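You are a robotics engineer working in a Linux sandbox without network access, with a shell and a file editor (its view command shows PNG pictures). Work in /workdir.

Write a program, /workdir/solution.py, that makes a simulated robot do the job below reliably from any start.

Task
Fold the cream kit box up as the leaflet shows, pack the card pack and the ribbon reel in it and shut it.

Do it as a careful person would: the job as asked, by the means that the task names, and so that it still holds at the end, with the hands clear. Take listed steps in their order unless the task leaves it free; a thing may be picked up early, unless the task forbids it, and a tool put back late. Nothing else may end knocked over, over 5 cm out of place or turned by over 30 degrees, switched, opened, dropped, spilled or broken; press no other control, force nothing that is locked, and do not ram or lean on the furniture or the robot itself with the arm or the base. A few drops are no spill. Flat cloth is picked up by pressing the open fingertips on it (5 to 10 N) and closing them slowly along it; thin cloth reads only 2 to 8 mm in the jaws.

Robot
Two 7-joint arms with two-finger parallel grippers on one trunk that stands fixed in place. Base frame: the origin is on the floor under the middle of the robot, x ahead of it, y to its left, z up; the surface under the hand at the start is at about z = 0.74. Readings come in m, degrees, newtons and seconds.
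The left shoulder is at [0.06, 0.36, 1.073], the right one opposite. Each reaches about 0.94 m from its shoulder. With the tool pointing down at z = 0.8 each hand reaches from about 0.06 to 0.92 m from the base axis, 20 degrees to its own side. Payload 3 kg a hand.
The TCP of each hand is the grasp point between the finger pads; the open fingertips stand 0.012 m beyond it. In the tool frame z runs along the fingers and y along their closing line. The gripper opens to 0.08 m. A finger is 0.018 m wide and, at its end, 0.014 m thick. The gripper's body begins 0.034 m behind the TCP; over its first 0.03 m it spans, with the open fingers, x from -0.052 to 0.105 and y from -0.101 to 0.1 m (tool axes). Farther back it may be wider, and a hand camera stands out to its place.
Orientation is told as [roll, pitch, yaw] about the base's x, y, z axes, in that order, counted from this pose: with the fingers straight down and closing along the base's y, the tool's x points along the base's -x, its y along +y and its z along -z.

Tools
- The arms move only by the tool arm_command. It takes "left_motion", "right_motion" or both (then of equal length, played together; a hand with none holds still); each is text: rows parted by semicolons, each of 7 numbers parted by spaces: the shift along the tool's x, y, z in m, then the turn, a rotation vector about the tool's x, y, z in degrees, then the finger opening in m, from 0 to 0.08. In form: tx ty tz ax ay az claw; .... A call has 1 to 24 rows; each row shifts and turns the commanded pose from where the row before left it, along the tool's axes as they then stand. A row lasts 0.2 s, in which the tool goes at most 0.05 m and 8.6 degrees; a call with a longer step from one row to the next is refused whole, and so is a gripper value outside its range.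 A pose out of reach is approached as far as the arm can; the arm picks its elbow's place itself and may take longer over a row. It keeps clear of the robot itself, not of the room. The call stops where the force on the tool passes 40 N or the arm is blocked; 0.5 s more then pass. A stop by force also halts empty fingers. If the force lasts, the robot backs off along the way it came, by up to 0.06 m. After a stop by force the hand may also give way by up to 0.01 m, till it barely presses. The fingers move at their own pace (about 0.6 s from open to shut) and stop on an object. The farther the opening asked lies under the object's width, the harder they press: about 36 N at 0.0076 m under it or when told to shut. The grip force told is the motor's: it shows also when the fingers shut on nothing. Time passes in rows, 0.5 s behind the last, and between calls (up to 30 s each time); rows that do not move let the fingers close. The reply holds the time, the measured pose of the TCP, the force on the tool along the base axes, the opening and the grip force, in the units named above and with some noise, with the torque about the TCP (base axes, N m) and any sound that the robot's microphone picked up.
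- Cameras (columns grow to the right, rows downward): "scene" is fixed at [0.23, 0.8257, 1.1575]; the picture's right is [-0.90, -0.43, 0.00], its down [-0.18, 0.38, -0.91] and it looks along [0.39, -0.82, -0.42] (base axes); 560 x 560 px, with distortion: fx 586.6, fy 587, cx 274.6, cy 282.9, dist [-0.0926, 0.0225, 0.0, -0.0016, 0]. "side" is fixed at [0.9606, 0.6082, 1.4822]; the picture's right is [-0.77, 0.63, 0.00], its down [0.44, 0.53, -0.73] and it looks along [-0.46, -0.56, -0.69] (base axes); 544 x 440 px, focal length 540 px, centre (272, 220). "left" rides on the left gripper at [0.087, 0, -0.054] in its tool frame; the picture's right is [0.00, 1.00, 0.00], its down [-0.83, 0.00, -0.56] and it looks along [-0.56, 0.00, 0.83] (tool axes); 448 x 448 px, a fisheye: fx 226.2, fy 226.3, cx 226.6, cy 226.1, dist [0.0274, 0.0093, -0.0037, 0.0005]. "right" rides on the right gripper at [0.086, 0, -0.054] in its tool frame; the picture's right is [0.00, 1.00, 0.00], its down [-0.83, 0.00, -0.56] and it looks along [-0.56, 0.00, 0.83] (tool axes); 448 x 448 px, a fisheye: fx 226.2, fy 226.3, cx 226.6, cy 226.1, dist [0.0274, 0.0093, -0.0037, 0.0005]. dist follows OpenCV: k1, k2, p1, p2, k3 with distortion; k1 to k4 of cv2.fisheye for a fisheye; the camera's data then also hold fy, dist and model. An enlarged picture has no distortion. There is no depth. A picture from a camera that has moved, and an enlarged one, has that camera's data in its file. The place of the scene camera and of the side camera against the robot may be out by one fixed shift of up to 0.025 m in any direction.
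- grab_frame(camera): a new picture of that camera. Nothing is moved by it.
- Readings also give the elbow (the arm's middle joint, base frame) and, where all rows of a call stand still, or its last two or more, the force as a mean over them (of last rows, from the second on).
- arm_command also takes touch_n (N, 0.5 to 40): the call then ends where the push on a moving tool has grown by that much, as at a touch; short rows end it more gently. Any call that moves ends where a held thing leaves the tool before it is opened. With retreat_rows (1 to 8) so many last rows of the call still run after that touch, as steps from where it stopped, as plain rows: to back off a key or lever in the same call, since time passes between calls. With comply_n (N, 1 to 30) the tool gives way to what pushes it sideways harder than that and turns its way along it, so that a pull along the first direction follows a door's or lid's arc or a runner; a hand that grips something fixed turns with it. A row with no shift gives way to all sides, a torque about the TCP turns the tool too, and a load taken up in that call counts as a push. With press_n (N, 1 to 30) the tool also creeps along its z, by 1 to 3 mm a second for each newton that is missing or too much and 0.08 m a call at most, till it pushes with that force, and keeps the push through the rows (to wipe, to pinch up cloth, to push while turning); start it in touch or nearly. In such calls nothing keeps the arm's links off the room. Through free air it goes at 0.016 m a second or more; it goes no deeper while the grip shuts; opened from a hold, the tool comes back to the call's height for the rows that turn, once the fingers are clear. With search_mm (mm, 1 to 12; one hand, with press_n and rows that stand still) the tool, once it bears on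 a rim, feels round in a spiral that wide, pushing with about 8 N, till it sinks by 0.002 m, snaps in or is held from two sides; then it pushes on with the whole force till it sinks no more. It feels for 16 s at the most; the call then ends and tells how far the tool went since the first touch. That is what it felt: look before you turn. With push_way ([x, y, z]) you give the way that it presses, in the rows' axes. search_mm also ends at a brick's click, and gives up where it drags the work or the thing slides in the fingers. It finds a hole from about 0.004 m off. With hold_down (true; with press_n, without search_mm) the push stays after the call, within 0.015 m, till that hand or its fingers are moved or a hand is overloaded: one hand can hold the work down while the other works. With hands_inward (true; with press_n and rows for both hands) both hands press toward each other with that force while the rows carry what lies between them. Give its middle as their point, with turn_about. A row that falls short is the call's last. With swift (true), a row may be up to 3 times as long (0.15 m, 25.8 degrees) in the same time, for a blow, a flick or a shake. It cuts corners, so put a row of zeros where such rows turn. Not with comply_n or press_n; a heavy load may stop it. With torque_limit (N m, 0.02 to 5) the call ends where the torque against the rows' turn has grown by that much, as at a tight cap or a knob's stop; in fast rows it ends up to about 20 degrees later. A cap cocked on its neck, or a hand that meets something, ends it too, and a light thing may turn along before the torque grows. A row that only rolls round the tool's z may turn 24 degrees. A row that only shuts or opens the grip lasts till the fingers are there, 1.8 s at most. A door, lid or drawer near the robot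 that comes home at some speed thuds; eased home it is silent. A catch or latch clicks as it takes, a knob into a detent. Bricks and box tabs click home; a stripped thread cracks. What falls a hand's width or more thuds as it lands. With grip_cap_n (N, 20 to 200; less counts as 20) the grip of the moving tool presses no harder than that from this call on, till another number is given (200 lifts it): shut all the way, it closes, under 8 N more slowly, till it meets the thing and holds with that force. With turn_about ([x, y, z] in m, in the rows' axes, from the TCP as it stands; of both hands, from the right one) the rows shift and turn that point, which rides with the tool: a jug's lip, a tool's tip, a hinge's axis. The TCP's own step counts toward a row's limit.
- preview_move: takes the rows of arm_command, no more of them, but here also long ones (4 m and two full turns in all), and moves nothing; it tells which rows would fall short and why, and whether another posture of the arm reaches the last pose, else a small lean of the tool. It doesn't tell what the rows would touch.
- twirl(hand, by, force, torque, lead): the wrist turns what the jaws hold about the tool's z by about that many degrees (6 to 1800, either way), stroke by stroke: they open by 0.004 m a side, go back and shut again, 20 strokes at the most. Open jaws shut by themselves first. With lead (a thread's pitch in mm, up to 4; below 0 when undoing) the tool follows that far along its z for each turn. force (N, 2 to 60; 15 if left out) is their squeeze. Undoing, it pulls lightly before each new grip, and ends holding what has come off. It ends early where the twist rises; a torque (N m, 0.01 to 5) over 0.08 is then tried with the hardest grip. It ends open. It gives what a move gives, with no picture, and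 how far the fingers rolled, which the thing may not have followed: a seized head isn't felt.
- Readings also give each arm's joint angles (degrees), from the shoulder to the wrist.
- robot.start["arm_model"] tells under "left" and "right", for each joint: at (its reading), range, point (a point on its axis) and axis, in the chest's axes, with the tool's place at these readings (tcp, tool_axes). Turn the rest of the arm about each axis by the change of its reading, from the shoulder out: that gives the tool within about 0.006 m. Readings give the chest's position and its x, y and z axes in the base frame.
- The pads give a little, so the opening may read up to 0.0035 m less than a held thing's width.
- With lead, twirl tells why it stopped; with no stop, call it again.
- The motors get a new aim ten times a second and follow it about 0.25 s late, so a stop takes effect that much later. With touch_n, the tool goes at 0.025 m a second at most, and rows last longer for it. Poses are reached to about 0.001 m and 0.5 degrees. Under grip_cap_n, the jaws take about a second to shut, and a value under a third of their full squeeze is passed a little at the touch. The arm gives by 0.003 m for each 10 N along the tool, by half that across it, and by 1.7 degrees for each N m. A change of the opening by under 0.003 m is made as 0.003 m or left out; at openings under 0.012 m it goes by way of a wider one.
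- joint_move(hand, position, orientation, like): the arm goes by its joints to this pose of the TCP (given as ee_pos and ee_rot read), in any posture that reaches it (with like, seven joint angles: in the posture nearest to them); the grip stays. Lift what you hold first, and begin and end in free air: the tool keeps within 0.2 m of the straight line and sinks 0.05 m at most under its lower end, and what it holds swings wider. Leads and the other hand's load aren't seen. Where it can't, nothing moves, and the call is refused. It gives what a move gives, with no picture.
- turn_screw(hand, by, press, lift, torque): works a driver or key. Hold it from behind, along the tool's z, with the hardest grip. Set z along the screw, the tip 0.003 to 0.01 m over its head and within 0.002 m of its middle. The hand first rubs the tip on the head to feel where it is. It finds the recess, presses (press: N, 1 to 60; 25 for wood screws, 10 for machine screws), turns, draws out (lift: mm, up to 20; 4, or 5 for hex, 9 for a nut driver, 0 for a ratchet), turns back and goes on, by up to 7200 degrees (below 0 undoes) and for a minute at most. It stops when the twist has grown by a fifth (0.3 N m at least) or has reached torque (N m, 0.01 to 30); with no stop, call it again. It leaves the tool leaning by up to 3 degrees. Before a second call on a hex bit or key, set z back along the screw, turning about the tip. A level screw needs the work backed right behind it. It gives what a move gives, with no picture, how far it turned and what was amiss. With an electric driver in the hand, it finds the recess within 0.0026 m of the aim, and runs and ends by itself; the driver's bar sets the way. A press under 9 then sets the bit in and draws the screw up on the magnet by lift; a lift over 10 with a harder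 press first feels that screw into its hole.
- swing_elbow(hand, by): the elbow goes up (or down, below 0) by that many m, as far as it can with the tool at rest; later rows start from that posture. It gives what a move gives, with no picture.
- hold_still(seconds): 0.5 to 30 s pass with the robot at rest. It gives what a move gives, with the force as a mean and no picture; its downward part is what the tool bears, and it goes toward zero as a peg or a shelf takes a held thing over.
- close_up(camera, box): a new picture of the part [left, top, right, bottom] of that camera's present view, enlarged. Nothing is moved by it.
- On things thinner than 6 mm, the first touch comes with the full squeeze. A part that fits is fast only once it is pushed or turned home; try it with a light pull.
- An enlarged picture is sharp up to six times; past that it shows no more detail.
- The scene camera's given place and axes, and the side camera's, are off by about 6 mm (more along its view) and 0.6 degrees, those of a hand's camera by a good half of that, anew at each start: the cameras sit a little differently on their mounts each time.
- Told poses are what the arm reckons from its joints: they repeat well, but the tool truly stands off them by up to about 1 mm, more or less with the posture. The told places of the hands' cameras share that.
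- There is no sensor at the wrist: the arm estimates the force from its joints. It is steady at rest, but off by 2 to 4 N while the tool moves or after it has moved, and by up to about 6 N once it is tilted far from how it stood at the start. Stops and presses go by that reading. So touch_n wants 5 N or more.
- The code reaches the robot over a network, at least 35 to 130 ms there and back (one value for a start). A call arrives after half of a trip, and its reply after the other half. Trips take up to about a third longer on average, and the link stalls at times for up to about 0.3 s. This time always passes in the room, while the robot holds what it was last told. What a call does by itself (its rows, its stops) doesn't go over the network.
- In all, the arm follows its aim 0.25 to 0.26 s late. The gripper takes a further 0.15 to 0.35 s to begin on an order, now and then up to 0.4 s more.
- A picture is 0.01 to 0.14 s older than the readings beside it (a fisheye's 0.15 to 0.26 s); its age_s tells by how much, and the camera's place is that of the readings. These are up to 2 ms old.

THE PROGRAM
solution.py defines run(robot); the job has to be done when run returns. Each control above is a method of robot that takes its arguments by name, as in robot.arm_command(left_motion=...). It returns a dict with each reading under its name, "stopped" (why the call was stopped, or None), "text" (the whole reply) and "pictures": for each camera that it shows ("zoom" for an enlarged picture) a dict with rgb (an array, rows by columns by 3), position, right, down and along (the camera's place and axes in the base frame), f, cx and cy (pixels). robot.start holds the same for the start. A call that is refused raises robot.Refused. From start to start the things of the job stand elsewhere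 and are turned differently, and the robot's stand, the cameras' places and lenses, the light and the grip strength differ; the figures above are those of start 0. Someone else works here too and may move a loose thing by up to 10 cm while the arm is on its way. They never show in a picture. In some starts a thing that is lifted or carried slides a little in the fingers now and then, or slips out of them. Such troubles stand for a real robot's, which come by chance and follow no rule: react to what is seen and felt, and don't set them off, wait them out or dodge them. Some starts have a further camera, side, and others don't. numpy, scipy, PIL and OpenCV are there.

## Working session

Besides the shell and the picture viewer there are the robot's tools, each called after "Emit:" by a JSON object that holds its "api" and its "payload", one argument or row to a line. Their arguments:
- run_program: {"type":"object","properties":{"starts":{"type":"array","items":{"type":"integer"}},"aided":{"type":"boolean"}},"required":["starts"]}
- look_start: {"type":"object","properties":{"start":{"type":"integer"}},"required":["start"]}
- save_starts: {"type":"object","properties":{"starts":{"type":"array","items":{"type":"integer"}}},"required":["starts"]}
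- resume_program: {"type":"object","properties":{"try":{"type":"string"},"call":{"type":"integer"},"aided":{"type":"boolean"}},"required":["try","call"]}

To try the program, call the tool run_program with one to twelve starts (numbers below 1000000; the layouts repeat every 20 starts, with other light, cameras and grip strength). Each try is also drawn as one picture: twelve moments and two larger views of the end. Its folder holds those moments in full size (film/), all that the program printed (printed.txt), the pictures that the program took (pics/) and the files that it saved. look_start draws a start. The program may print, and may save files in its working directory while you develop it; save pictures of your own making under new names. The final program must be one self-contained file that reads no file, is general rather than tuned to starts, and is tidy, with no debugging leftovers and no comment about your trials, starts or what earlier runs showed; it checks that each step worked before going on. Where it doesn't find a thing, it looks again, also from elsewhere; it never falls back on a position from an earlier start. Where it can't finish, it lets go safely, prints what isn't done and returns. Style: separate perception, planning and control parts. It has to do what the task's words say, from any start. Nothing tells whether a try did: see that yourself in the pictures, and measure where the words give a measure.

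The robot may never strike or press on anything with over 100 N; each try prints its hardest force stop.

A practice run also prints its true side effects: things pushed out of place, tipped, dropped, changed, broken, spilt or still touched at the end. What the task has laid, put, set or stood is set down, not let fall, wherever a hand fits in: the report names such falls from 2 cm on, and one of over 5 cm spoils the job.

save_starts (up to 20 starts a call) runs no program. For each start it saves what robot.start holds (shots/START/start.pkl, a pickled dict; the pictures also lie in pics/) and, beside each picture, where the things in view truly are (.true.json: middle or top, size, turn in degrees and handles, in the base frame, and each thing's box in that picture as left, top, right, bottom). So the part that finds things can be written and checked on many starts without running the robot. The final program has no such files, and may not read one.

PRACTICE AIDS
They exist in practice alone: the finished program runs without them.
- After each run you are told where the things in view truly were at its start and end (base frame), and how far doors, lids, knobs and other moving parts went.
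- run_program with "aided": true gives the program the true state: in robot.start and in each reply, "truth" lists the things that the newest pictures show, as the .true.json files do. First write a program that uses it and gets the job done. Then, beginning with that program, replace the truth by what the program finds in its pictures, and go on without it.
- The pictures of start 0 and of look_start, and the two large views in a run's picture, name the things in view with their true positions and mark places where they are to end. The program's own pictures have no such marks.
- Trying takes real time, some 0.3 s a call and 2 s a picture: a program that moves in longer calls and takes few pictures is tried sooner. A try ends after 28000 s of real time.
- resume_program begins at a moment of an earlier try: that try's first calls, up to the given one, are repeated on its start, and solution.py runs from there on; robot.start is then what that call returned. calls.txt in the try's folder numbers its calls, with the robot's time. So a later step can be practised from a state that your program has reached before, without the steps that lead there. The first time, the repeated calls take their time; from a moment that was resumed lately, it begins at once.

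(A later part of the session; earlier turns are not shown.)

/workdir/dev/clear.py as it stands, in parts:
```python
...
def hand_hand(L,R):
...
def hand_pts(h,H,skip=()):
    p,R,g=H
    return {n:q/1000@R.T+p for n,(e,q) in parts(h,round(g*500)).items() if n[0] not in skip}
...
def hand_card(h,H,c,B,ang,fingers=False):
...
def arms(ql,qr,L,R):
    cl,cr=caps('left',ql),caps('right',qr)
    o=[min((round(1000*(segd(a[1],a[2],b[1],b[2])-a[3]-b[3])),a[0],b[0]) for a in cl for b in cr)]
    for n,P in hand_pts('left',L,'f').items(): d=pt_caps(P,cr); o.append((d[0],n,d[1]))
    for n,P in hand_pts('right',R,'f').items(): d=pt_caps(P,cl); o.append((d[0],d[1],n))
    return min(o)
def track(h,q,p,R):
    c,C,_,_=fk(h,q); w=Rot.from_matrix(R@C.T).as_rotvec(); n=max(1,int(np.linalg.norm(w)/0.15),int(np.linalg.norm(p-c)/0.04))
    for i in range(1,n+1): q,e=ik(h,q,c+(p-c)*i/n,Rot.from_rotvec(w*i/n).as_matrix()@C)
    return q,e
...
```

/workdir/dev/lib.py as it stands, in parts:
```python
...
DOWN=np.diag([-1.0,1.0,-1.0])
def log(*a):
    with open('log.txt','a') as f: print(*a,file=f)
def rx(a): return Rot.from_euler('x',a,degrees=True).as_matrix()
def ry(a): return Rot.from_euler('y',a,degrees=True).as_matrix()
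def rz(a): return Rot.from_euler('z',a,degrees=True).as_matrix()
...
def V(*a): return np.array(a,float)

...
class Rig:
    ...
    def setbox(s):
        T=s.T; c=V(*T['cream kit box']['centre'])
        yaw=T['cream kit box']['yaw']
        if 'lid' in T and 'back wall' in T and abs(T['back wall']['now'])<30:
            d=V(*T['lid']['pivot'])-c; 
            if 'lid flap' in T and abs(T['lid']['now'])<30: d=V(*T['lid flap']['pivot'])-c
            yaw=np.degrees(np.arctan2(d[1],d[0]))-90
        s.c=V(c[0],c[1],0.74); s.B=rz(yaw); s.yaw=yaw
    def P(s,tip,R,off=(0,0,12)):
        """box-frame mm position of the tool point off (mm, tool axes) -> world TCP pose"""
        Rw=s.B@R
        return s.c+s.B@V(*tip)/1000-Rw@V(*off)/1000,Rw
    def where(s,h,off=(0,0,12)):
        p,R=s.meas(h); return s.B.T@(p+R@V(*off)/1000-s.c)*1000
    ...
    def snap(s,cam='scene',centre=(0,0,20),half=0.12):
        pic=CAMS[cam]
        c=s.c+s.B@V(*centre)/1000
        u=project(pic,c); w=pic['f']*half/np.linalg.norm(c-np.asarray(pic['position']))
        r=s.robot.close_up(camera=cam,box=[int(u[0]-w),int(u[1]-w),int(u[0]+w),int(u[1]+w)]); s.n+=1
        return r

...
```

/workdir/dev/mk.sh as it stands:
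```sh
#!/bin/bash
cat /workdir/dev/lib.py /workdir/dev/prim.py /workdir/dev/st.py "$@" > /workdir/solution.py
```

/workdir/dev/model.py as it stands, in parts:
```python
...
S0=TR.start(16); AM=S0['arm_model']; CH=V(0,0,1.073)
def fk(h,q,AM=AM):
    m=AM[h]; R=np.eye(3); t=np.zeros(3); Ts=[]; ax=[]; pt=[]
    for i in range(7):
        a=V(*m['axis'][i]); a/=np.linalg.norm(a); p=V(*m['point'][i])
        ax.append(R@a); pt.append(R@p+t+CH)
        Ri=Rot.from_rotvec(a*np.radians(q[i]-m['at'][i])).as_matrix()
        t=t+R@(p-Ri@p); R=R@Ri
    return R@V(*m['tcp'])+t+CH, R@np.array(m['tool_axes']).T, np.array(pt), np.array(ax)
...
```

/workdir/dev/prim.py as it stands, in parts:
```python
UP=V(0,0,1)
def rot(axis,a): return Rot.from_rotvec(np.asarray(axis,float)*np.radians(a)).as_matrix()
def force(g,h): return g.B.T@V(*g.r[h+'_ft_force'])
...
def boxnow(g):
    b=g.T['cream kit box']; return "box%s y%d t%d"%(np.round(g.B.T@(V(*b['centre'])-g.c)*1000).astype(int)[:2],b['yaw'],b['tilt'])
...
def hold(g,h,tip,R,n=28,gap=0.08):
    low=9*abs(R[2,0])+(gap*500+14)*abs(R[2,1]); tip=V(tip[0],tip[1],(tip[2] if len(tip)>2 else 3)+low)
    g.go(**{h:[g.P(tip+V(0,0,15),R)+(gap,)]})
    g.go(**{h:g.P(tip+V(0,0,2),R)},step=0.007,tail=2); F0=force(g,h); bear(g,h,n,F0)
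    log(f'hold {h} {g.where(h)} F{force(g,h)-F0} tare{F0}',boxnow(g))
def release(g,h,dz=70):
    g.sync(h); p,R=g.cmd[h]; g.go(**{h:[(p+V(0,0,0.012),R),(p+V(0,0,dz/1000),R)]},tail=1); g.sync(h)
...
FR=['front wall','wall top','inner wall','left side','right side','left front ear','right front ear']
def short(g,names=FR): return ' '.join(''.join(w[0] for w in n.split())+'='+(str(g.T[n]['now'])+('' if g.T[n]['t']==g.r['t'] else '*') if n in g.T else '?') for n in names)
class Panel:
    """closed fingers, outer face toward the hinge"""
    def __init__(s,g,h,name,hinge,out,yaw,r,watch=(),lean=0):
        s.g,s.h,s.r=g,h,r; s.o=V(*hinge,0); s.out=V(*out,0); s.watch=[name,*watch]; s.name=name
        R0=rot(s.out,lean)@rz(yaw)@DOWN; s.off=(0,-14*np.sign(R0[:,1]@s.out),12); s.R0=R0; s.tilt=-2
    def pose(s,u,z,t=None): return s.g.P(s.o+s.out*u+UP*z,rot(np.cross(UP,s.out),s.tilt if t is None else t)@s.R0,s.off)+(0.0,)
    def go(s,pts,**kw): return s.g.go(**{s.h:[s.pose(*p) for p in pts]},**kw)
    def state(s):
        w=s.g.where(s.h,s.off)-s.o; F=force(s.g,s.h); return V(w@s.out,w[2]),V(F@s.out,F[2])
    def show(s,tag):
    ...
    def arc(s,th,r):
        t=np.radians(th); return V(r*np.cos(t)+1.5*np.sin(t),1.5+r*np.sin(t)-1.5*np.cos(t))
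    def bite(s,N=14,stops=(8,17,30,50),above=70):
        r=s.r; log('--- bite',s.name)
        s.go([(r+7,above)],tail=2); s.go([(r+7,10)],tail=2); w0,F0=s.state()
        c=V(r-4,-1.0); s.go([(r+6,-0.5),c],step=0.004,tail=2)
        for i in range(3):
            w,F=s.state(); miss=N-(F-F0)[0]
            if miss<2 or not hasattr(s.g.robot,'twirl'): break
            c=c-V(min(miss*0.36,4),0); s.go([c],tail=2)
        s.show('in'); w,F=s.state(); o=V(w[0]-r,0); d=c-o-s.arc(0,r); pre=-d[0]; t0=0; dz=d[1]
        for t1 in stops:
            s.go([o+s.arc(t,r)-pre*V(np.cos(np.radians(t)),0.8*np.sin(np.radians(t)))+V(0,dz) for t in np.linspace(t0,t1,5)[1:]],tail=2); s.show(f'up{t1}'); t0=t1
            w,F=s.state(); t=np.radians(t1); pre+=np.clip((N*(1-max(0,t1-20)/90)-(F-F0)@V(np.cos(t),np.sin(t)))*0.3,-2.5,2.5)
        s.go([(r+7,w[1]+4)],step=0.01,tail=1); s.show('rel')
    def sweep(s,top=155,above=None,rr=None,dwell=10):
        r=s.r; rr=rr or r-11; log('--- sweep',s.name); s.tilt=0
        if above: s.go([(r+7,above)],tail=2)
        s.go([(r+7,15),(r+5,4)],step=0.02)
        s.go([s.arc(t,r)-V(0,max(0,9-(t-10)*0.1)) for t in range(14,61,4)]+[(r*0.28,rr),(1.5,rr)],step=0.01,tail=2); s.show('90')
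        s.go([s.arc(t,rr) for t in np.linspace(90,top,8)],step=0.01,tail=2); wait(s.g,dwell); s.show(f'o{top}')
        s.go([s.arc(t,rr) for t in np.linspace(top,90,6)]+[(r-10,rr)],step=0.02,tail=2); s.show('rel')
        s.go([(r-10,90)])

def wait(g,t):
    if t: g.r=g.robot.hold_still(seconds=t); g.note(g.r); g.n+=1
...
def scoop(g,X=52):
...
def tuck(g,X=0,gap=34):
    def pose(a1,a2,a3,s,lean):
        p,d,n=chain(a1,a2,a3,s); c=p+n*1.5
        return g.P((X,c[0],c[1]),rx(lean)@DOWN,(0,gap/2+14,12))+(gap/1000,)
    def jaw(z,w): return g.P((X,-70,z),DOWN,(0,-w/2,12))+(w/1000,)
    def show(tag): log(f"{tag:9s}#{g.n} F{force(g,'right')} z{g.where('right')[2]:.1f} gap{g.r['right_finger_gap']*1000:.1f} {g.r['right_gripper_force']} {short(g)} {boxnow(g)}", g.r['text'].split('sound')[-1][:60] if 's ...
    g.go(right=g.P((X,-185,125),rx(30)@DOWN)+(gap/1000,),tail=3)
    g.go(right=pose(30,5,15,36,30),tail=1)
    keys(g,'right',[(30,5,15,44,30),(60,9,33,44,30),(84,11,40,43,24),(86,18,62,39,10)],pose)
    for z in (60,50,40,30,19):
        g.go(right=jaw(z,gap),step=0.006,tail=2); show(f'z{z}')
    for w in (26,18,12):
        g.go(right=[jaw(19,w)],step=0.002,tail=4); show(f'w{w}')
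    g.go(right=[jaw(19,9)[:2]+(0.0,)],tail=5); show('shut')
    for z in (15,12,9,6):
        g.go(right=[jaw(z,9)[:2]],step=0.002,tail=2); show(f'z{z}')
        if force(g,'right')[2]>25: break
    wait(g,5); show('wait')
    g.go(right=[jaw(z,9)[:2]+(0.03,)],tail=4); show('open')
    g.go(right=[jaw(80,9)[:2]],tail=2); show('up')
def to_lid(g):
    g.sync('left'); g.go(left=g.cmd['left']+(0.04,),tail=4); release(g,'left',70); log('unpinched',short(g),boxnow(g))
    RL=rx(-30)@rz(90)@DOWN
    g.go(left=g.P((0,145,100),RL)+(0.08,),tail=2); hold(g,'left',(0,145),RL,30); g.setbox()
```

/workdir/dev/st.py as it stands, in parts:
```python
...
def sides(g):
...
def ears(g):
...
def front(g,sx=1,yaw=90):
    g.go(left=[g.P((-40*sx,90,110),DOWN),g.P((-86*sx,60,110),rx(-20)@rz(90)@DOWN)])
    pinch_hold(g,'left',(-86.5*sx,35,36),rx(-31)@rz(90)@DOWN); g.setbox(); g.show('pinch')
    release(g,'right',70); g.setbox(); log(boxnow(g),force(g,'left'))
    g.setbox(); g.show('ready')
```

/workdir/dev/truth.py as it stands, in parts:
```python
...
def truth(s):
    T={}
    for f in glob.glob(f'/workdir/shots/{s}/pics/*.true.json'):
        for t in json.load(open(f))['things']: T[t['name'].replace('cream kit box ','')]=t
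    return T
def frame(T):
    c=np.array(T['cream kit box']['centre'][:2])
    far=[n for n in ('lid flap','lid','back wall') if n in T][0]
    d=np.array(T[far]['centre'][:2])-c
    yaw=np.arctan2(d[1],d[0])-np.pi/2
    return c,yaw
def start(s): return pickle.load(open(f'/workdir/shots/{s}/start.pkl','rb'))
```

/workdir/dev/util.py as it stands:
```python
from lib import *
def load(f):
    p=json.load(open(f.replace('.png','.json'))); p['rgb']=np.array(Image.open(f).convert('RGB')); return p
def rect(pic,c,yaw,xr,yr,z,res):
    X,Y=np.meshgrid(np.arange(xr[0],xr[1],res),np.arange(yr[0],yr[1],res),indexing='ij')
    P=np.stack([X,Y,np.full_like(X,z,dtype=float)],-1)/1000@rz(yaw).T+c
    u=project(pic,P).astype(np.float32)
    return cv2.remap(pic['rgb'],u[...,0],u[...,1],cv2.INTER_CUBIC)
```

```bash
cd /workdir; python3 - <<'E'
s=open('dev/prim.py').read()
a=s.index("    g.go(right=[jaw(19,9)[:2]+(0.0,)],tail=5); show('shut')"); b=s.index("def to_lid")
s=s[:a]+"    seat(g,X)\n"+'''def seat(g,X=0):
    def jaw(z,w): return g.P((X,-68.5,z),DOWN,(0,-w/2,12))+(w/1000,)
    def show(tag): log(f"{tag:6s}#{g.n} F{force(g,'right')} z{g.where('right')[2]:.1f} gap{g.r['right_finger_gap']*1000:.1f} {g.r['right_gripper_force']} {short(g,FR[:3])} {boxnow(g)}", g.r.get('heard',''))
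    g.go(right=jaw(17,9.6),tail=5); show('w9.6')
    for z in (10,5,1,-2,-4):
        while not g.go(right=[jaw(z,9.6)],step=0.002,tail=2): pass
        show(f'z{z}')
        if force(g,'right')[2]>28: break
    wait(g,5); show('wait')
    g.go(right=[g.cmd['right']+(0.03,)],tail=4); show('open'); wait(g,6); show('wait')
    g.go(right=[jaw(80,9)[:2]],tail=2); show('up')
'''+s[b:]
s=s.replace("s.off=(0,-14*np.sign(R0[:,1]@s.out),12)","s.off=(0,-14*np.sign(R0[:,1]@s.out),12) if abs(R0[:,1]@s.out)>0.5 else (-9*np.sign(R0[:,0]@s.out),0,12); s.low=9*abs(np.sin(np.radians(lean)))")
s=s.replace("s.o+s.out*u+UP*z,rot(","s.o+s.out*u+UP*(z+s.low),rot(").replace("return V(w@s.out,w[2]),V(F@s.out,F[2])","return V(w@s.out,w[2]-s.low),V(F@s.out,F[2])")
s=s.replace("dwell=10):\n        r=s.r; rr=rr or r-11; log('--- sweep',s.name); s.tilt=0","dwell=10,tilt=0):\n        r=s.r; rr=rr or r-11; log('--- sweep',s.name); s.tilt=tilt; z0=4+18*np.sin(np.radians(tilt))")
s=s.replace("s.go([(r+7,15),(r+5,4)],step=0.02)","s.go([(r+7,15),(r+5,z0)],step=0.02)").replace("s.go([s.arc(t,r)-V(0,max(0,9-(t-10)*0.1)) for t in range(14,61,4)]","s.go([np.maximum(s.arc(t,r)-V(0,max(0,9-(t-10)*0.1)),V(-99,z0-1)) for t in range(14,61,4)]")
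open('dev/prim.py','w').write(s)
s=open('dev/st.py').read()
s+='''
LD=['back wall','lid','lid flap','left lid wing','right lid wing']
def wings(g):
    release(g,'left',100); g.go(left=g.P((0,300,130),rz(-90)@DOWN)+(0.0,)); g.setbox()
    RR=rx(12)@rz(90)@DOWN
    g.go(right=[g.P((0,0,150),rz(90)@DOWN)+(0.05,),g.P((0,134,110),RR)]); hold(g,'right',(0,134),RR,28,0.05); g.setbox(); g.show('h5')
    for sx,name in ((-1,'left lid wing'),(1,'right lid wing')):
        f=Panel(g,'left',name,(sx*82,205),(sx,0),-90,44.5,watch=['lid'],lean=-12*sx)
        g.go(left=g.P((sx*150,240,90),f.R0)); f.bite(N=10,above=50); g.setbox(); f.sweep(146); g.go(left=g.P((sx*120,260,110),f.R0)); g.setbox(); g.show(name)
    release(g,'right',12); RR=rx(9)@rz(90)@DOWN; hold(g,'right',(-15,148),RR,28,0.04); g.setbox(); g.show('h6')
    f=Panel(g,'left','lid flap',(35,242.7),(0,1),-90,44.3,watch=['lid']); f.bite(N=13,above=80); g.setbox(); f.sweep(157,tilt=18); g.setbox(); g.show('flap')
def lidpt(b,l,s,n=1.5):
    d=lambda a:V(np.cos(np.radians(a)),np.sin(np.radians(a)))
    return V(66.5,1.5)+53.1*d(b)+s*d(b+l)+n*d(b+l-90)
def anchor_front(g):
    RR=rx(28)@rz(90)@DOWN
    g.go(right=g.P((0,-56,110),RR)+(0.08,),tail=2); hold(g,'right',(0,-56,56),RR,25); g.setbox(); g.show('h7')
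def lkeys(g,K,X=0,yaw=-90,n=5):
    def pose(b,l,s,lean):
        c=lidpt(b,l,s); return g.P((X,c[0],c[1]),rx(-lean)@rz(yaw)@DOWN,(9*(1 if yaw>0 else -1),0,12))+(0.0,)
    K=[V(*k) for k in K]
    for a,b in zip(K[:-1],K[1:]):
        g.go(left=[pose(*(a+(b-a)*u)) for u in np.linspace(0,1,n+1)[1:]],tail=2)
        log(f"{str(b[:3].astype(int)):11s}#{g.n} F{force(g,'left')} {short(g,LD)} {boxnow(g)}")
def backwall(g):
    release(g,'right',110); anchor_front(g)
    f=Panel(g,'left','back wall',(0,66.5),(0,1),-90,177.7,watch=['lid','lid flap']); f.bite(N=7,stops=(3,8,14),above=90,keep=True)
    lkeys(g,[(14,0,124,0),(24,0,118,32),(45,0,100,32),(70,0,85,20),(89,4,80,12)]); wait(g,8); g.show('back')
    lkeys(g,[(89,4,80,12),(40,0,100,35)]); g.go(left=g.P((0,300,110),rx(-20)@rz(-90)@DOWN),tail=1); log(short(g,LD))
'''
open('dev/st.py','w').write(s)
s=open('dev/prim.py').read()
s=s.replace("stops=(8,17,30,50),above=70):","stops=(8,17,30,50),above=70,keep=False):").replace("        s.go([(r+7,w[1]+4)],step=0.01,tail=1); s.show('rel')\n    def sweep","        if not keep: s.go([(r+7,w[1]+4)],step=0.01,tail=1); s.show('rel')\n    def sweep")
open('dev/prim.py','w').write(s)
E
cat > dev/e12.py <<'E'
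def run(robot):
    g=Rig(robot); g.setbox(); g.n=136
    if g.r['t']<1: sides(g); ears(g); front(g); scoop(g); to_lid(g); tuck(g); g.show('pre')
    else: seat(g)
    wings(g); backwall(g); g.show('end')
    g.snap('scene',(0,60,60),0.2); g.snap('side',(0,60,60),0.2)
E
dev/mk.sh dev/e12.py; python3 dev/dry.py 16 | tail -9
```

```text
pre          t=324 hands(27, 'cam', 'cam') arms(46, 'w6', 'w6') lim(32, 'l', 4) err0
h5           t=340 hands(49, 'stalk', 'bar') arms(98, 'w6', 'w6') lim(28, 'l', 4) err0
left lid wing t=377 hands(22, 'block', 'pilot') arms(29, 'w6', 'w6') lim(7, 'l', 4) err0
right lid wing t=413 hands(22, 'block', 'pilot') arms(18, 'w6', 'l7') lim(15, 'l', 4) err0
h6           t=420 hands(49, 'block', 'pilot') arms(59, 'w6', 'l7') lim(45, 'r', 2) err0
flap         t=454 hands(12, 'block', 'block') arms(23, 'w6', 'l7') lim(35, 'l', 4) err0
h7           t=463 hands(56, 'block', 'block') arms(68, 'w6', 'l7') lim(44, 'r', 4) err0
back         t=489 hands(69, 'block', 'block') arms(121, 'block', 'l7') lim(29, 'l', 4) err0
end          t=492 hands(127, 'block', 'block') arms(211, 'block', 'l7') lim(27, 'l', 4) err0
```

```bash
cd /workdir; cat dev/truth.py | head -40; python3 - <<'E'
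import sys; sys.path.insert(0,'dev')
import truth as TR, numpy as np
T=TR.truth(16)
for n in T:
    if not n.startswith('cream'): print(n,{k:v for k,v in T[n].items() if k not in('box','name')})
print([k for k in TR.start(16) if not k.startswith(('left_','right_'))])
E
```

```text
import json,glob,pickle,numpy as np
def truth(s):
    T={}
    for f in glob.glob(f'/workdir/shots/{s}/pics/*.true.json'):
        for t in json.load(open(f))['things']: T[t['name'].replace('cream kit box ','')]=t
    return T
def frame(T):
    c=np.array(T['cream kit box']['centre'][:2])
    far=[n for n in ('lid flap','lid','back wall') if n in T][0]
    d=np.array(T[far]['centre'][:2])-c
    yaw=np.arctan2(d[1],d[0])-np.pi/2
    return c,yaw
def start(s): return pickle.load(open(f'/workdir/shots/{s}/start.pkl','rb'))
card pack {'centre': [0.539, -0.259, 0.756], 'size': [0.055, 0.09, 0.016], 'yaw': -85.0, 'tilt': 0, 'foot_top_z': [0.748, 0.764]}
inside {'top': [0.536, 0.019, 0.743], 'size': [0.146, 0.096], 'yaw': 4.0}
ribbon reel {'centre': [0.669, -0.255, 0.756], 'size': [0.052, 0.052, 0.016], 'yaw': -88.0, 'tilt': 0, 'foot_top_z': [0.748, 0.764]}
right back ear {'centre': [0.643, 0.117, 0.741], 'handles': [[0.637, 0.14, 0.741]], 'moves': 'turns', 'axis': [1.0, 0.07, 0.0], 'pivot': [0.646, 0.088, 0.741], 'now': 0.0, 'shut_open': [90.0, 0.0]}
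right lid wing {'centre': [0.625, 0.208, 0.741], 'handles': [[0.642, 0.222, 0.741]], 'moves': 'turns', 'axis': [0.07, -1.0, 0.0], 'pivot': [0.606, 0.204, 0.741], 'now': 0.0, 'shut_open': [90.0, 0.0]}
right side {'centre': [0.649, 0.025, 0.741], 'moves': 'turns', 'axis': [0.07, -1.0, 0.0], 'pivot': [0.623, 0.023, 0.741], 'now': -0.0, 'shut_open': [90.0, 0.0]}
back wall {'centre': [0.53, 0.11, 0.741], 'moves': 'turns', 'axis': [1.0, 0.07, 0.0], 'pivot': [0.532, 0.084, 0.741], 'now': -0.0, 'shut_open': [90.0, 0.0]}
lid {'centre': [0.524, 0.198, 0.741], 'moves': 'turns', 'axis': [1.0, 0.07, 0.0], 'pivot': [0.528, 0.137, 0.741], 'now': -0.0, 'shut_open': [90.0, 0.0]}
leaflet {'centre': [0.888, -0.013, 0.873], 'size': [0.42, 0.193, 0.265], 'yaw': -93.0, 'tilt': 0, 'foot_top_z': [0.74, 1.005]}
right front ear {'centre': [0.656, -0.067, 0.741], 'handles': [[0.653, -0.09, 0.741]], 'moves': 'turns', 'axis': [-1.0, -0.07, 0.0], 'pivot': [0.654, -0.038, 0.741], 'now': -0.0, 'shut_open': [90.0, 0.0]}
lid flap {'centre': [0.519, 0.281, 0.741], 'handles': [[0.518, 0.296, 0.741]], 'moves': 'turns', 'axis': [1.0, 0.07, 0.0], 'pivot': [0.52, 0.259, 0.741], 'now': 0.0, 'shut_open': [90.0, 0.0]}
goods board {'centre': [0.609, -0.257, 0.744], 'size': [0.12, 0.3, 0.008], 'yaw': -88.0, 'tilt': 0, 'foot_top_z': [0.74, 0.748]}
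left back ear {'centre': [0.417, 0.102, 0.741], 'handles': [[0.426, 0.125, 0.741]], 'moves': 'turns', 'axis': [1.0, 0.07, 0.0], 'pivot': [0.419, 0.073, 0.741], 'now': 0.0, 'shut_open': [90.0, 0.0]}
front wall {'centre': [0.543, -0.076, 0.741], 'moves': 'turns', 'axis': [-1.0, -0.07, 0.0], 'pivot': [0.541, -0.049, 0.741], 'now': -0.0, 'shut_open': [90.0, 0.0]}
left lid wing {'centre': [0.423, 0.194, 0.741], 'handles': [[0.404, 0.206, 0.741]], 'moves': 'turns', 'axis': [-0.07, 1.0, 0.0], 'pivot': [0.442, 0.193, 0.741], 'now': 0.0, 'shut_open': [90.0, 0.0]}
['stopped', 'text', 't', 'chest position', 'chest axes', 'pictures', 'arm_model']
```

```bash
cd /workdir; python3 - <<'E'
import sys; sys.path.insert(0,'dev')
import truth as TR, numpy as np
for s in range(20):
    T=TR.truth(s); c,y=TR.frame(T)
    def rect(t,dx=None):
        a=np.radians(t['yaw']); R=np.array([[np.cos(a),-np.sin(a)],[np.sin(a),np.cos(a)]]); h=np.array(t['size'][:2])/2
        return np.array([R@(h*[i,j])+t['centre'][:2] for i,j in((1,1),(1,-1),(-1,-1),(-1,1))])
    o=f"{s:2d} box {c[0]:.2f} {c[1]:.2f} {np.degrees(y):4.0f}"
    if 'leaflet' in T:
        L=rect(T['leaflet']); L=L[np.argsort(((L-T['leaflet']['centre'][:2])@[-np.sin(np.radians(T['leaflet']['yaw'])),np.cos(np.radians(T['leaflet']['yaw']))]))[:2]]; L=L[np.argsort(L[:,1])]
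        o+=f" | leaf ({L[0,0]:.2f},{L[0,1]:.2f})-({L[1,0]:.2f},{L[1,1]:.2f})"
    if 'goods board' in T:
        B=rect(T['goods board']); o+=f" | board x {B[:,0].min():.2f}-{B[:,0].max():.2f} ymax {B[:,1].max():.3f} yaw {T['goods board']['yaw']:.0f}"
    o+=' | '+' '.join(f"{n[:4]}({T[n]['centre'][0]:.2f},{T[n]['centre'][1]:.2f},{T[n]['yaw']:.0f})" for n in ('card pack','ribbon reel') if n in T)
    o+=' '+' '.join(n for n in T if 'wall' not in n and 'lid' not in n and 'ear' not in n and 'side' not in n and n not in('leaflet','goods board','card pack','ribbon reel','cream kit box'))
    print(o)
E
```

```text
 0 box 0.62 0.16   29 | leaf (0.84,-0.07)-(0.77,0.34) | board x 0.51-0.82 ymax -0.097 yaw -88 | card(0.59,-0.16,-85) ribb(0.72,-0.16,-88) 
 1 box 0.54 0.07  -14 | leaf (0.70,-0.07)-(0.74,0.34) | board x 0.45-0.77 ymax -0.145 yaw -101 | card(0.54,-0.22,-98) ribb(0.67,-0.24,-101) 
 2 box 0.47 0.11    1 | leaf (0.62,-0.08)-(0.62,0.33) | board x 0.33-0.63 ymax -0.135 yaw 88 | card(0.55,-0.20,91) ribb(0.42,-0.20,88) 
 3 box 0.40 0.16  -19 | leaf (0.69,-0.06)-(0.64,0.36) | board x 0.29-0.60 ymax -0.091 yaw 97 | card(0.51,-0.16,100) ribb(0.38,-0.18,97) 
 4 box 0.64 0.16   24 | board x 0.40-0.72 ymax -0.081 yaw 117 | card(0.62,-0.17,120) ribb(0.51,-0.23,117) 
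 5 box 0.50 0.10   27 | leaf (0.72,-0.14)-(0.72,0.28) | board x 0.38-0.70 ymax -0.090 yaw -76 | card(0.47,-0.20,-73) ribb(0.60,-0.17,-76) 
 6 box 0.45 0.13  -21 | leaf (0.63,-0.13)-(0.76,0.27) | board x 0.28-0.61 ymax -0.056 yaw 62 | card(0.51,-0.21,65) ribb(0.39,-0.15,62) 
 7 box 0.58 0.14   -4 | board x 0.34-0.67 ymax -0.056 yaw 109 | card(0.57,-0.14,112) ribb(0.45,-0.18,109) 
 8 box 0.40 0.00   11 | leaf (0.67,-0.15)-(0.64,0.27) | card(0.35,-0.31,-81) ribb(0.48,-0.30,-84) 
 9 box 0.63 0.09  -21 | board x 0.45-0.77 ymax -0.141 yaw 101 | card(0.68,-0.22,104) ribb(0.55,-0.24,101) 
10 box 0.41 0.16   13 | leaf (0.65,-0.10)-(0.74,0.31) | board x 0.30-0.61 ymax -0.094 yaw 96 | card(0.53,-0.16,99) ribb(0.40,-0.17,96) 
11 box 0.69 0.09   14 | board x 0.58-0.89 ymax -0.179 yaw -95 | card(0.66,-0.25,-92) ribb(0.79,-0.26,-95) 
12 box 0.57 0.11   -6 | board x 0.52-0.83 ymax -0.127 yaw -87 | card(0.61,-0.20,-84) ribb(0.74,-0.19,-87) 
13 box 0.46 0.17   -3 | board x 0.32-0.64 ymax -0.064 yaw -114 | card(0.41,-0.15,-111) ribb(0.53,-0.20,-114) 
14 box 0.53 0.02    9 | board x 0.40-0.73 ymax -0.177 yaw -74 | card(0.50,-0.29,-71) ribb(0.62,-0.26,-74) 
15 box 0.42 0.17    0 | leaf (0.59,0.03)-(0.67,0.44) | board x 0.36-0.67 ymax -0.085 yaw -79 | card(0.45,-0.19,-76) ribb(0.57,-0.16,-79) 
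16 box 0.54 0.02    4 | leaf (0.78,-0.22)-(0.80,0.20) | board x 0.46-0.76 ymax -0.192 yaw -88 | card(0.54,-0.26,-85) ribb(0.67,-0.26,-88) 
17 box 0.49 0.13  -17 | leaf (0.62,-0.05)-(0.69,0.37) | board x 0.35-0.67 ymax -0.109 yaw -79 | card(0.44,-0.21,-76) ribb(0.57,-0.18,-79) 
18 box 0.57 0.10  -27 | board x 0.43-0.74 ymax -0.149 yaw 95 | card(0.66,-0.22,98) ribb(0.53,-0.23,95) 
19 box 0.57 0.11    9 | board x 0.39-0.71 ymax -0.141 yaw -105 | card(0.48,-0.22,-102) ribb(0.61,-0.25,-105) 
```

```bash
cd /workdir; python3 - <<'E'
s=open('dev/st.py').read()
a=s.index('def wings(g):'); b=s.index('def lidpt')
s=s[:a]+'''def wings(g):
    release(g,'left',100); g.go(left=g.P((120,260,130),DOWN)+(0.0,)); g.setbox()
    RR=ry(-14)@DOWN
    g.go(right=[g.P((-30,-40,170),DOWN)+(0.06,),g.P((-55,165,130),RR)]); hold(g,'right',(-55,165),RR,28,0.06); g.setbox(); g.show('h5')
    f=Panel(g,'left','right lid wing',(82,208),(1,0),0,44.5,watch=['lid'],lean=-5)
    f.bite(N=10,above=70); g.setbox(); f.sweep(146,tilt=16); g.setbox(); g.show('far wing')
    g.go(left=g.P((130,220,120),rz(-180)@DOWN)+(0.06,)); release(g,'right',90); g.go(right=g.P((-140,200,100),DOWN)+(0.0,))
    RL=ry(12)@rz(-180)@DOWN
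    g.go(left=g.P((40,190,110),RL)); hold(g,'left',(40,190),RL,28,0.06); g.setbox(); g.show('h6')
    f=Panel(g,'right','left lid wing',(-82,188),(-1,0),0,44.5,watch=['lid'],lean=0)
    f.bite(N=10,above=70); g.setbox(); f.sweep(146,tilt=16); g.setbox(); g.show('near wing')
    release(g,'left',100); g.go(left=g.P((35,310,110),rz(-90)@DOWN)+(0.0,))
    RR=ry(-8)@rx(9)@rz(90)@DOWN; g.go(right=g.P((-15,148,120),RR)+(0.04,)); hold(g,'right',(-15,148),RR,28,0.04); g.setbox(); g.show('h7')
    f=Panel(g,'left','lid flap',(45,242.7),(0,1),-90,44.3,watch=['lid'],lean=8); f.bite(N=13,above=80); g.setbox(); f.sweep(157,tilt=20); g.setbox(); g.show('flap')
'''+s[b:]
open('dev/st.py','w').write(s)
E
dev/mk.sh dev/e12.py; python3 dev/dry.py 16 | tail -9
```

```text
h5           t=337 hands(41, 'cam', 'bar') arms(28, 'fore2', 'l7') lim(35, 'l', 4) err0
far wing     t=371 hands(18, 'cam', 'block') arms(22, 'w6', 'l7') lim(51, 'l', 2) err0
h6           t=386 hands(73, 'bar', 'block') arms(-72, 'fore', 'w6') lim(0, 'l', 7) err40
near wing    t=420 hands(31, 'block', 'block') arms(-66, 'fore', 'w6') lim(29, 'r', 7) err0
h7           t=433 hands(47, 'bar', 'bar') arms(-83, 'fore', 'w6') lim(0, 'l', 7) err40
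flap         t=467 hands(34, 'bar', 'block') arms(-64, 'fore2', 'l7') lim(0, 'l', 7) err40
h7           t=476 hands(59, 'block', 'block') arms(-55, 'fore2', 'l7') lim(45, 'r', 4) err0
back         t=502 hands(69, 'block', 'block') arms(110, 'fore2', 'w6') lim(0, 'l', 7) err40
end          t=505 hands(127, 'block', 'block') arms(211, 'block', 'l7') lim(0, 'l', 7) err40
```

```bash
cd /workdir; sed -n 1,21p dev/model.py; sed -n 45,100p dev/model.py
```

```text
from util import *
import truth as TR
S0=TR.start(16); AM=S0['arm_model']; CH=V(0,0,1.073)
def fk(h,q,AM=AM):
    m=AM[h]; R=np.eye(3); t=np.zeros(3); Ts=[]; ax=[]; pt=[]
    for i in range(7):
        a=V(*m['axis'][i]); a/=np.linalg.norm(a); p=V(*m['point'][i])
        ax.append(R@a); pt.append(R@p+t+CH)
        Ri=Rot.from_rotvec(a*np.radians(q[i]-m['at'][i])).as_matrix()
        t=t+R@(p-Ri@p); R=R@Ri
    return R@V(*m['tcp'])+t+CH, R@np.array(m['tool_axes']).T, np.array(pt), np.array(ax)
def ik(h,q,p,R,it=60):
    q=np.array(q,float); lo,hi=np.array(AM[h]['range']).T
    for _ in range(it):
        c,C,pt,ax=fk(h,q)
        e=np.r_[p-c,0.3*Rot.from_matrix(R@C.T).as_rotvec()]
        if np.linalg.norm(e)<1e-4: break
        e*=min(1,0.04/np.linalg.norm(e))
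        J=np.vstack([np.cross(ax,c-pt).T,0.3*ax.T])
        q=np.clip(q+np.degrees(J.T@np.linalg.solve(J@J.T+1e-5*np.eye(6),e)),lo,hi)
    return q,np.linalg.norm(e)
def overlay(pic,h,q,gap,im,pose=None):
    c,C,_,_=fk(h,q)
    if pose: c,C=pose
    for n,p in hand_parts(gap).items():
        u=project(pic,p/1000@C.T+c)
        cv2.polylines(im,[cv2.convexHull((u*16).astype(np.int32))],True,(0,255,0),1,cv2.LINE_AA,4)
    if q is not None:
      sp=np.random.default_rng(0).normal(size=(400,3)); sp/=np.linalg.norm(sp,axis=1)[:,None]
      for n,a,b,r in caps(h,q):
        P=np.vstack([a+sp*r,b+sp*r])
        if ((P-pic['position'])@pic['along']).min()<0.1: continue
        cv2.polylines(im,[cv2.convexHull((project(pic,P)*16).astype(np.int32))],True,(255,0,0),1,cv2.LINE_AA,4)

def sym(h): return h+[(-x,y) for x,y in h[::-1]]
PANELS={
 'base':(None,None,None,sym([(86.5,-66.5),(86.5,66.5)])),
 'front':('base',(0,-66.5),(-1,0),sym([(86.5,-66.5),(88,-73),(88,-119.5)])),
 'top':('front',(0,-119.5),(-1,0),sym([(84,-119.5),(84,-126.5)])),
 'inner':('top',(0,-126.5),(-1,0),sym([(83.7,-126.5),(81,-177.5),(65.5,-177.5),(63.5,-180.5),(31.5,-180.5),(29.5,-177.5)])),
 'back':('base',(0,66.5),(1,0),sym([(86.5,66.5),(86.5,119.6)])),
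 'lid':('back',(0,119.6),(1,0),sym([(82.5,119.6),(82.5,242.7)])),
 'flap':('lid',(0,242.7),(1,0),sym([(77,242.7),(65.3,287)]))}
for n,s in (('L',-1),('R',1)):
    f=lambda h:[(s*x,y) for x,y in h]
    PANELS['side'+n]=('base',(s*86.5,0),(0,-s),f([(86.5,-63.5),(139.5,-63.5),(139.5,63.5),(86.5,63.5)]))
    PANELS['earF'+n]=('side'+n,(0,-63.3),(-1,0),f([(89.5,-63.5),(137.3,-63.5),(137.3,-103),(128,-123),(89.5,-123)]))
    PANELS['earB'+n]=('side'+n,(0,63.3),(1,0),f([(89.5,63.5),(137.3,63.5),(137.3,103),(128,123),(89.5,123)]))
    PANELS['wing'+n]=('lid',(s*82,0),(0,-s),f([(82.5,125.5),(90.5,127.5),(100,133.5),(108.5,143),(118,158),(126.5,175),(126.5,219),(82.5,236)]))
def ptf(n,ang):
    par,pv,ax,_=PANELS[n]
    if par is None: return np.eye(3),np.zeros(3)
    R0,t0=ptf(par,ang); R=Rot.from_rotvec(V(*ax,0)*np.radians(ang.get(n,0))).as_matrix(); p=V(*pv,1.5)
    return R0@R,t0+R0@(p-R@p)
def ppoly(n,ang,z=3):
    R,t=ptf(n,ang); P=np.array(PANELS[n][3],float); return np.c_[P,np.full(len(P),z)]@R.T+t
def draw_box(pic,im,c,yaw,ang={},col=(0,0,255)):
    for n in PANELS:
        P=ppoly(n,ang); P=np.vstack([P[i]+(P[(i+1)%len(P)]-P[i])*np.linspace(0,1,8)[:,None] for i in range(len(P))])
        cv2.polylines(im,[(project(pic,P/1000@rz(yaw).T+c)*16).astype(np.int32)],True,col,1,cv2.LINE_AA,4)
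def up(p,k):
    p=dict(p); p['rgb']=cv2.resize(p['rgb'],None,fx=k,fy=k,interpolation=cv2.INTER_CUBIC)
    for a in ('f','fy'):
        if a in p: p[a]*=k
    for a in ('cx','cy'): p[a]=(p[a]+0.5)*k-0.5
    return p
```

```bash
cd /workdir; cat > dev/opt.py <<'E'
import sys; sys.path.insert(0,'/workdir/dev')
from clear import *
Q0={h:np.array(S0[h+'_joint angles'],float) for h in ('left','right')}
SG={}
for h in Q0:
    q=Q0[h].copy(); C0=fk(h,q)[1]; q[6]+=10; SG[h]=np.sign(Rot.from_matrix(fk(h,q)[1]@C0.T).as_rotvec()[2])
def solve(h,box,tip,yaw,lx,ly,off,gap):
    R=rx(-ly)@ry(lx)@rz(yaw)@DOWN; c=V(box[0],box[1],0.74); p=c+V(*tip)/1000-R@V(*off)/1000
    q=Q0[h].copy(); q[6]+=SG[h]*yaw
    q,e=track(h,q,p+V(0,0,0.06),R); q,e=track(h,q,p,R)
    lo,hi=np.array(AM[h]['range']).T
    return (p,R,gap/1000),q,e*1000,np.minimum(q-lo,hi-q).min(),c
def holdspec(X,Y,yaw,lx,ly,gap,z=3):
    R=rx(-ly)@ry(lx)@rz(yaw)@DOWN
    return ((X,Y,z+9*abs(R[2,0])+(gap/2+14)*abs(R[2,1])),yaw,lx,ly,(0,0,12),gap)
def ev(boxes,hh,hold,works,verbose=False,leaf=185):
    hw='left' if hh=='right' else 'right'; o=dict(hand=(999,),arm=(999,),lim=(999,),err=(0,),card=(999,),leaf=(999,))
    for b in boxes:
        H=solve(hh,b,*hold)
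        for k,(w,ang) in enumerate(works):
            W=solve(hw,b,*w); L,R=(H,W) if hh=='left' else (W,H)
            o['arm']=min(o['arm'],arms(L[1],R[1],L[0],R[0])+(b,k))
            o['lim']=min(o['lim'],(round(H[3]),hh,b),(round(W[3]),hw,b,k)); o['err']=max(o['err'],(round(H[2]),hh,b),(round(W[2]),hw,b,k))
            if b is boxes[0]:
                o['hand']=min(o['hand'],hand_hand(L[0],R[0])+(k,))
                o['card']=min(o['card'],hand_card(hh,H[0],H[4],np.eye(3),ang,True if False else False)+('h',k),hand_card(hw,W[0],W[4],np.eye(3),ang)+('w',k))
                for h,S in ((hh,H),(hw,W)):
                    for n,P in hand_pts(h,S[0]).items():
                        P=(P-S[4])*1000; o['leaf']=min(o['leaf'],(round((leaf+0.72*P[:,2]-P[:,0]).min()*0.81),h,n))
    sc=min(o['hand'][0]-18,(o['arm'][0]-45)*0.6,o['lim'][0]-8,(o['card'][0]-4)*3,o['leaf'][0]-8)-5*max(0,o['err'][0]-1)
    return (sc,o) if verbose else sc
def search(f,x0,lo,hi,n=150,seed=0):
    rng=np.random.default_rng(seed); x=V(*x0); lo,hi=V(*lo),V(*hi); best=f(x)
    for i in range(n):
        y=np.clip(x+rng.normal(size=len(x))*(hi-lo)*0.25*(1-i/n*0.8)*(rng.random(len(x))<0.5),lo,hi).round(); s=f(y)
        if s>best: best,x=s,y
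    return best,x
E
cat > /tmp/o1.py <<'E'
import sys; sys.path.insert(0,'/workdir/dev')
from opt import *
TRAY=dict(front=90,top=90,inner=90,sideL=90,sideR=90,earFL=90,earFR=90,earBL=86,earBR=86)
B=[(0.47,0.0),(0.42,0.045),(0.555,0.045),(0.555,-0.02)]
which=sys.argv[1]
def far(x,hy,v=False):
    X,Y,lx,ly,gap,wl,wt=x
    W=[(((127,205,2),0,0,wl,(-9*-1,0,12),0),dict(TRAY)),(((100,205,35),0,wt,wl,(9,0,12),0),dict(TRAY,wingR=70)),(((54,205,21),0,wt,wl,(9,0,12),0),dict(TRAY,wingR=146))]
    return ev(B,'right',holdspec(X,Y,hy,lx,ly,gap),W,v)
def near(x,hy,v=False):
    X,Y,lx,ly,gap,wl,wt=x; A=dict(TRAY,wingR=88)
    W=[(((-127,188,2),0,0,-wl,(-9,0,12),0),A),(((-100,188,35),0,-wt,-wl,(-9,0,12),0),dict(A,wingL=70)),(((-54,188,21),0,-wt,-wl,(-9,0,12),0),dict(A,wingL=146))]
    return ev(B,'left',holdspec(X,Y,hy,lx,ly,gap),W,v)
if which=='far':
  for hy in (0,90):
    lo,hi=((-70,150,-30,-1,40,0,0),(-20,170,0,0,60,15,20)) if hy==0 else ((-50,130,-1,-30,20,0,0),(0,145,0,0,60,15,20))
    s,x=search(lambda x:far(x,hy),(np.array(lo)+hi)/2,lo,hi,60); print('far',hy,s,x,far(x,hy,True)[1],flush=True)
else:
  for hy in (90,-90,-180):
    lo,hi=((20,190,0,-1,40,0,0),(55,215,20,0,60,12,20)) if hy==-180 else ((10,200,-1,0,20,0,0),(45,232,0,37,50,12,20))
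    s,x=search(lambda x:near(x,hy),(np.array(lo)+hi)/2,lo,hi,45); print('near',hy,s,x,near(x,hy,True)[1],flush=True)
E
export OMP_NUM_THREADS=1; (time python3 /tmp/o1.py far) > /tmp/o1.txt 2>&1 & python3 /tmp/o1.py near; wait; cat /tmp/o1.txt
```

```text
near 90 -13 [ 45. 222.   0.  17.  46.  12.  20.] {'hand': (5, 'bar', 'bar', 2), 'arm': (26, 'w6', 'pilot', (0.555, -0.02), 2), 'lim': (0, 'right', (0.42, 0.045), 1), 'err': (1, 'right', (0.47, 0.0), 1), 'card': (7, 'bar', 'wingR', 'h', 0), 'leaf': (61, 'left', 'bar')}
near -90 -13 [ 45. 222.   0.  17.  46.  12.  20.] {'hand': (5, 'bar', 'bar', 2), 'arm': (25, 'w6', 'pilot', (0.555, -0.02), 2), 'lim': (0, 'right', (0.42, 0.045), 1), 'err': (1, 'right', (0.47, 0.0), 1), 'card': (7, 'bar', 'wingR', 'h', 0), 'leaf': (61, 'left', 'bar')}
near -180 -8 [ 41. 215.  18.   0.  55.  12.  20.] {'hand': (42, 'block', 'block', 2), 'arm': (38, 'w6', 'w6', (0.42, 0.045), 2), 'lim': (0, 'right', (0.42, 0.045), 1), 'err': (1, 'right', (0.47, 0.0), 1), 'card': (7, 'bar', 'wingR', 'h', 0), 'leaf': (38, 'left', 'cam')}
far 0 -3 [-61. 170. -15.  -0.  51.   3.  17.] {'hand': (19, 'cam', 'block', 2), 'arm': (44, 'fore2', 'l7', (0.555, -0.02), 0), 'lim': (15, 'right', (0.42, 0.045)), 'err': (0, 'right', (0.555, 0.045)), 'card': (3, 'bar', 'sideL', 'h', 0), 'leaf': (31, 'left', 'block')}
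far 90 -7 [-50. 139.  -1. -27.  60.  15.  20.] {'hand': (11, 'bar', 'bar', 2), 'arm': (72, 'w6', 'pilot', (0.47, 0.0), 0), 'lim': (28, 'right', (0.42, 0.045)), 'err': (0, 'right', (0.555, 0.045)), 'card': (12, 'cam', 'flat', 'h', 0), 'leaf': (27, 'left', 'block')}

real	0m25.008s
user	0m24.583s
sys	0m0.075s
```

```bash
cd /workdir; cat > /tmp/o1.py <<'E'
import sys; sys.path.insert(0,'/workdir/dev')
from opt import *
TRAY=dict(front=90,top=90,inner=90,sideL=90,sideR=90,earFL=90,earFR=90,earBL=86,earBR=86)
B=[(0.47,0.0),(0.42,0.045),(0.555,0.045),(0.555,-0.02)]
which=sys.argv[1]
def face(yaw,sx):
    R=rz(yaw)@DOWN; o=V(sx,0,0)
    return (0,-14*np.sign(R[:,1]@o),12) if abs(R[:,1]@o)>0.5 else (-9*np.sign(R[:,0]@o),0,12)
def wing(x,sx,wy,v=False):
    X,Y,hy,lx,ly,gap,wl,wt,Yw=x; n='wingR' if sx>0 else 'wingL'; A=dict(TRAY) if sx>0 else dict(TRAY,wingR=88); f=face(wy,sx)
    W=[(((sx*127,Yw,2),wy,0,wl,f,0),A),(((sx*100,Yw,35),wy,sx*wt,wl,f,0),dict(A,**{n:70})),(((sx*54,Yw,21),wy,sx*wt,wl,f,0),dict(A,**{n:146}))]
    return ev(B,'right' if sx>0 else 'left',holdspec(X,Y,hy,lx,ly,gap),W,v)
if which=='far':
  for wy,hy in ((0,90),(0,40),(-90,90)):
    lo,hi=(-60,135,hy-35,-25,-30,30,0,0,195),(0,175,hy+35,0,0,60,15,20,210)
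    s,x=search(lambda x:wing(x,1,wy),(np.array(lo)+hi)/2,lo,hi,300); print('far',wy,s,x,wing(x,1,wy,True)[1],flush=True)
else:
  for wy,hy in ((180,-180),(180,-110),(90,-110),(180,60)):
    lo,hi=(0,190,hy-35,0,0,30,-15,0,183),(50,228,hy+35,25,35,60,0,20,195)
    s,x=search(lambda x:wing(x,-1,wy),(np.array(lo)+hi)/2,lo,hi,220); print('near',wy,s,x,wing(x,-1,wy,True)[1],flush=True)
E
export OMP_NUM_THREADS=1; python3 /tmp/o1.py far > /tmp/o1.txt 2>&1 & python3 /tmp/o1.py near; wait; cat /tmp/o1.txt
```

```text
near 180 15 [  50.  228. -155.   21.   25.   31.   -3.   20.  192.] {'hand': (33, 'block', 'cam', 2), 'arm': (84, 'l7', 'cam', (0.42, 0.045), 2), 'lim': (24, 'left', (0.42, 0.045)), 'err': (0, 'right', (0.555, 0.045), 2), 'card': (9, 'bar', 'wingR', 'h', 0), 'leaf': (24, 'left', 'cam')}
near 180 16 [  42.  228. -145.   17.   31.   50.   -9.    7.  184.] {'hand': (35, 'block', 'cam', 2), 'arm': (72, 'w6', 'pilot', (0.47, 0.0), 2), 'lim': (24, 'left', (0.42, 0.045)), 'err': (0, 'right', (0.555, 0.045), 2), 'card': (10, 'bar', 'earBL', 'w', 2), 'leaf': (38, 'left', 'cam')}
near 90 18 [ 50. 228. -88.  22.  21.  31.  -9.  15. 186.] {'hand': (38, 'block', 'bar', 2), 'arm': (76, 'w6', 'pilot', (0.555, -0.02), 2), 'lim': (40, 'left', (0.42, 0.045)), 'err': (0, 'right', (0.555, 0.045), 2), 'card': (10, 'bar', 'wingR', 'h', 0), 'leaf': (28, 'left', 'bar')}
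near 180 19 [ 50. 228.  36.  24.  35.  30. -10.  14. 187.] {'hand': (37, 'cam', 'cam', 2), 'arm': (83, 'cam', 'l7', (0.42, 0.045), 2), 'lim': (44, 'left', (0.42, 0.045)), 'err': (0, 'right', (0.555, 0.045), 2), 'card': (11, 'bar', 'earBL', 'w', 2), 'leaf': (70, 'left', 'block')}
far 0 21 [-60. 135.  55. -21. -10.  52.  11.  16. 199.] {'hand': (43, 'stalk', 'block', 2), 'arm': (82, 'w6', 'pilot', (0.47, 0.0), 0), 'lim': (37, 'left', (0.42, 0.045), 2), 'err': (0, 'right', (0.555, 0.045)), 'card': (12, 'bar', 'earBL', 'h', 0), 'leaf': (29, 'left', 'block')}
far 0 21 [-55. 149.  59. -19. -16.  58.  11.  13. 210.] {'hand': (41, 'stalk', 'block', 2), 'arm': (81, 'w6', 'w6', (0.42, 0.045), 2), 'lim': (31, 'right', (0.555, -0.02)), 'err': (0, 'right', (0.555, 0.045)), 'card': (13, 'cam', 'earBL', 'h', 0), 'leaf': (29, 'left', 'block')}
far -90 -23 [-35. 159.  90.  -8. -25.  40.   2.  10. 202.] {'hand': (4, 'bar', 'block', 2), 'arm': (23, 'w6', 'pilot', (0.555, 0.045), 0), 'lim': (26, 'right', (0.42, 0.045)), 'err': (0, 'right', (0.555, 0.045)), 'card': (3, 'stalk', 'earBL', 'h', 0), 'leaf': (-15, 'left', 'bar')}
```

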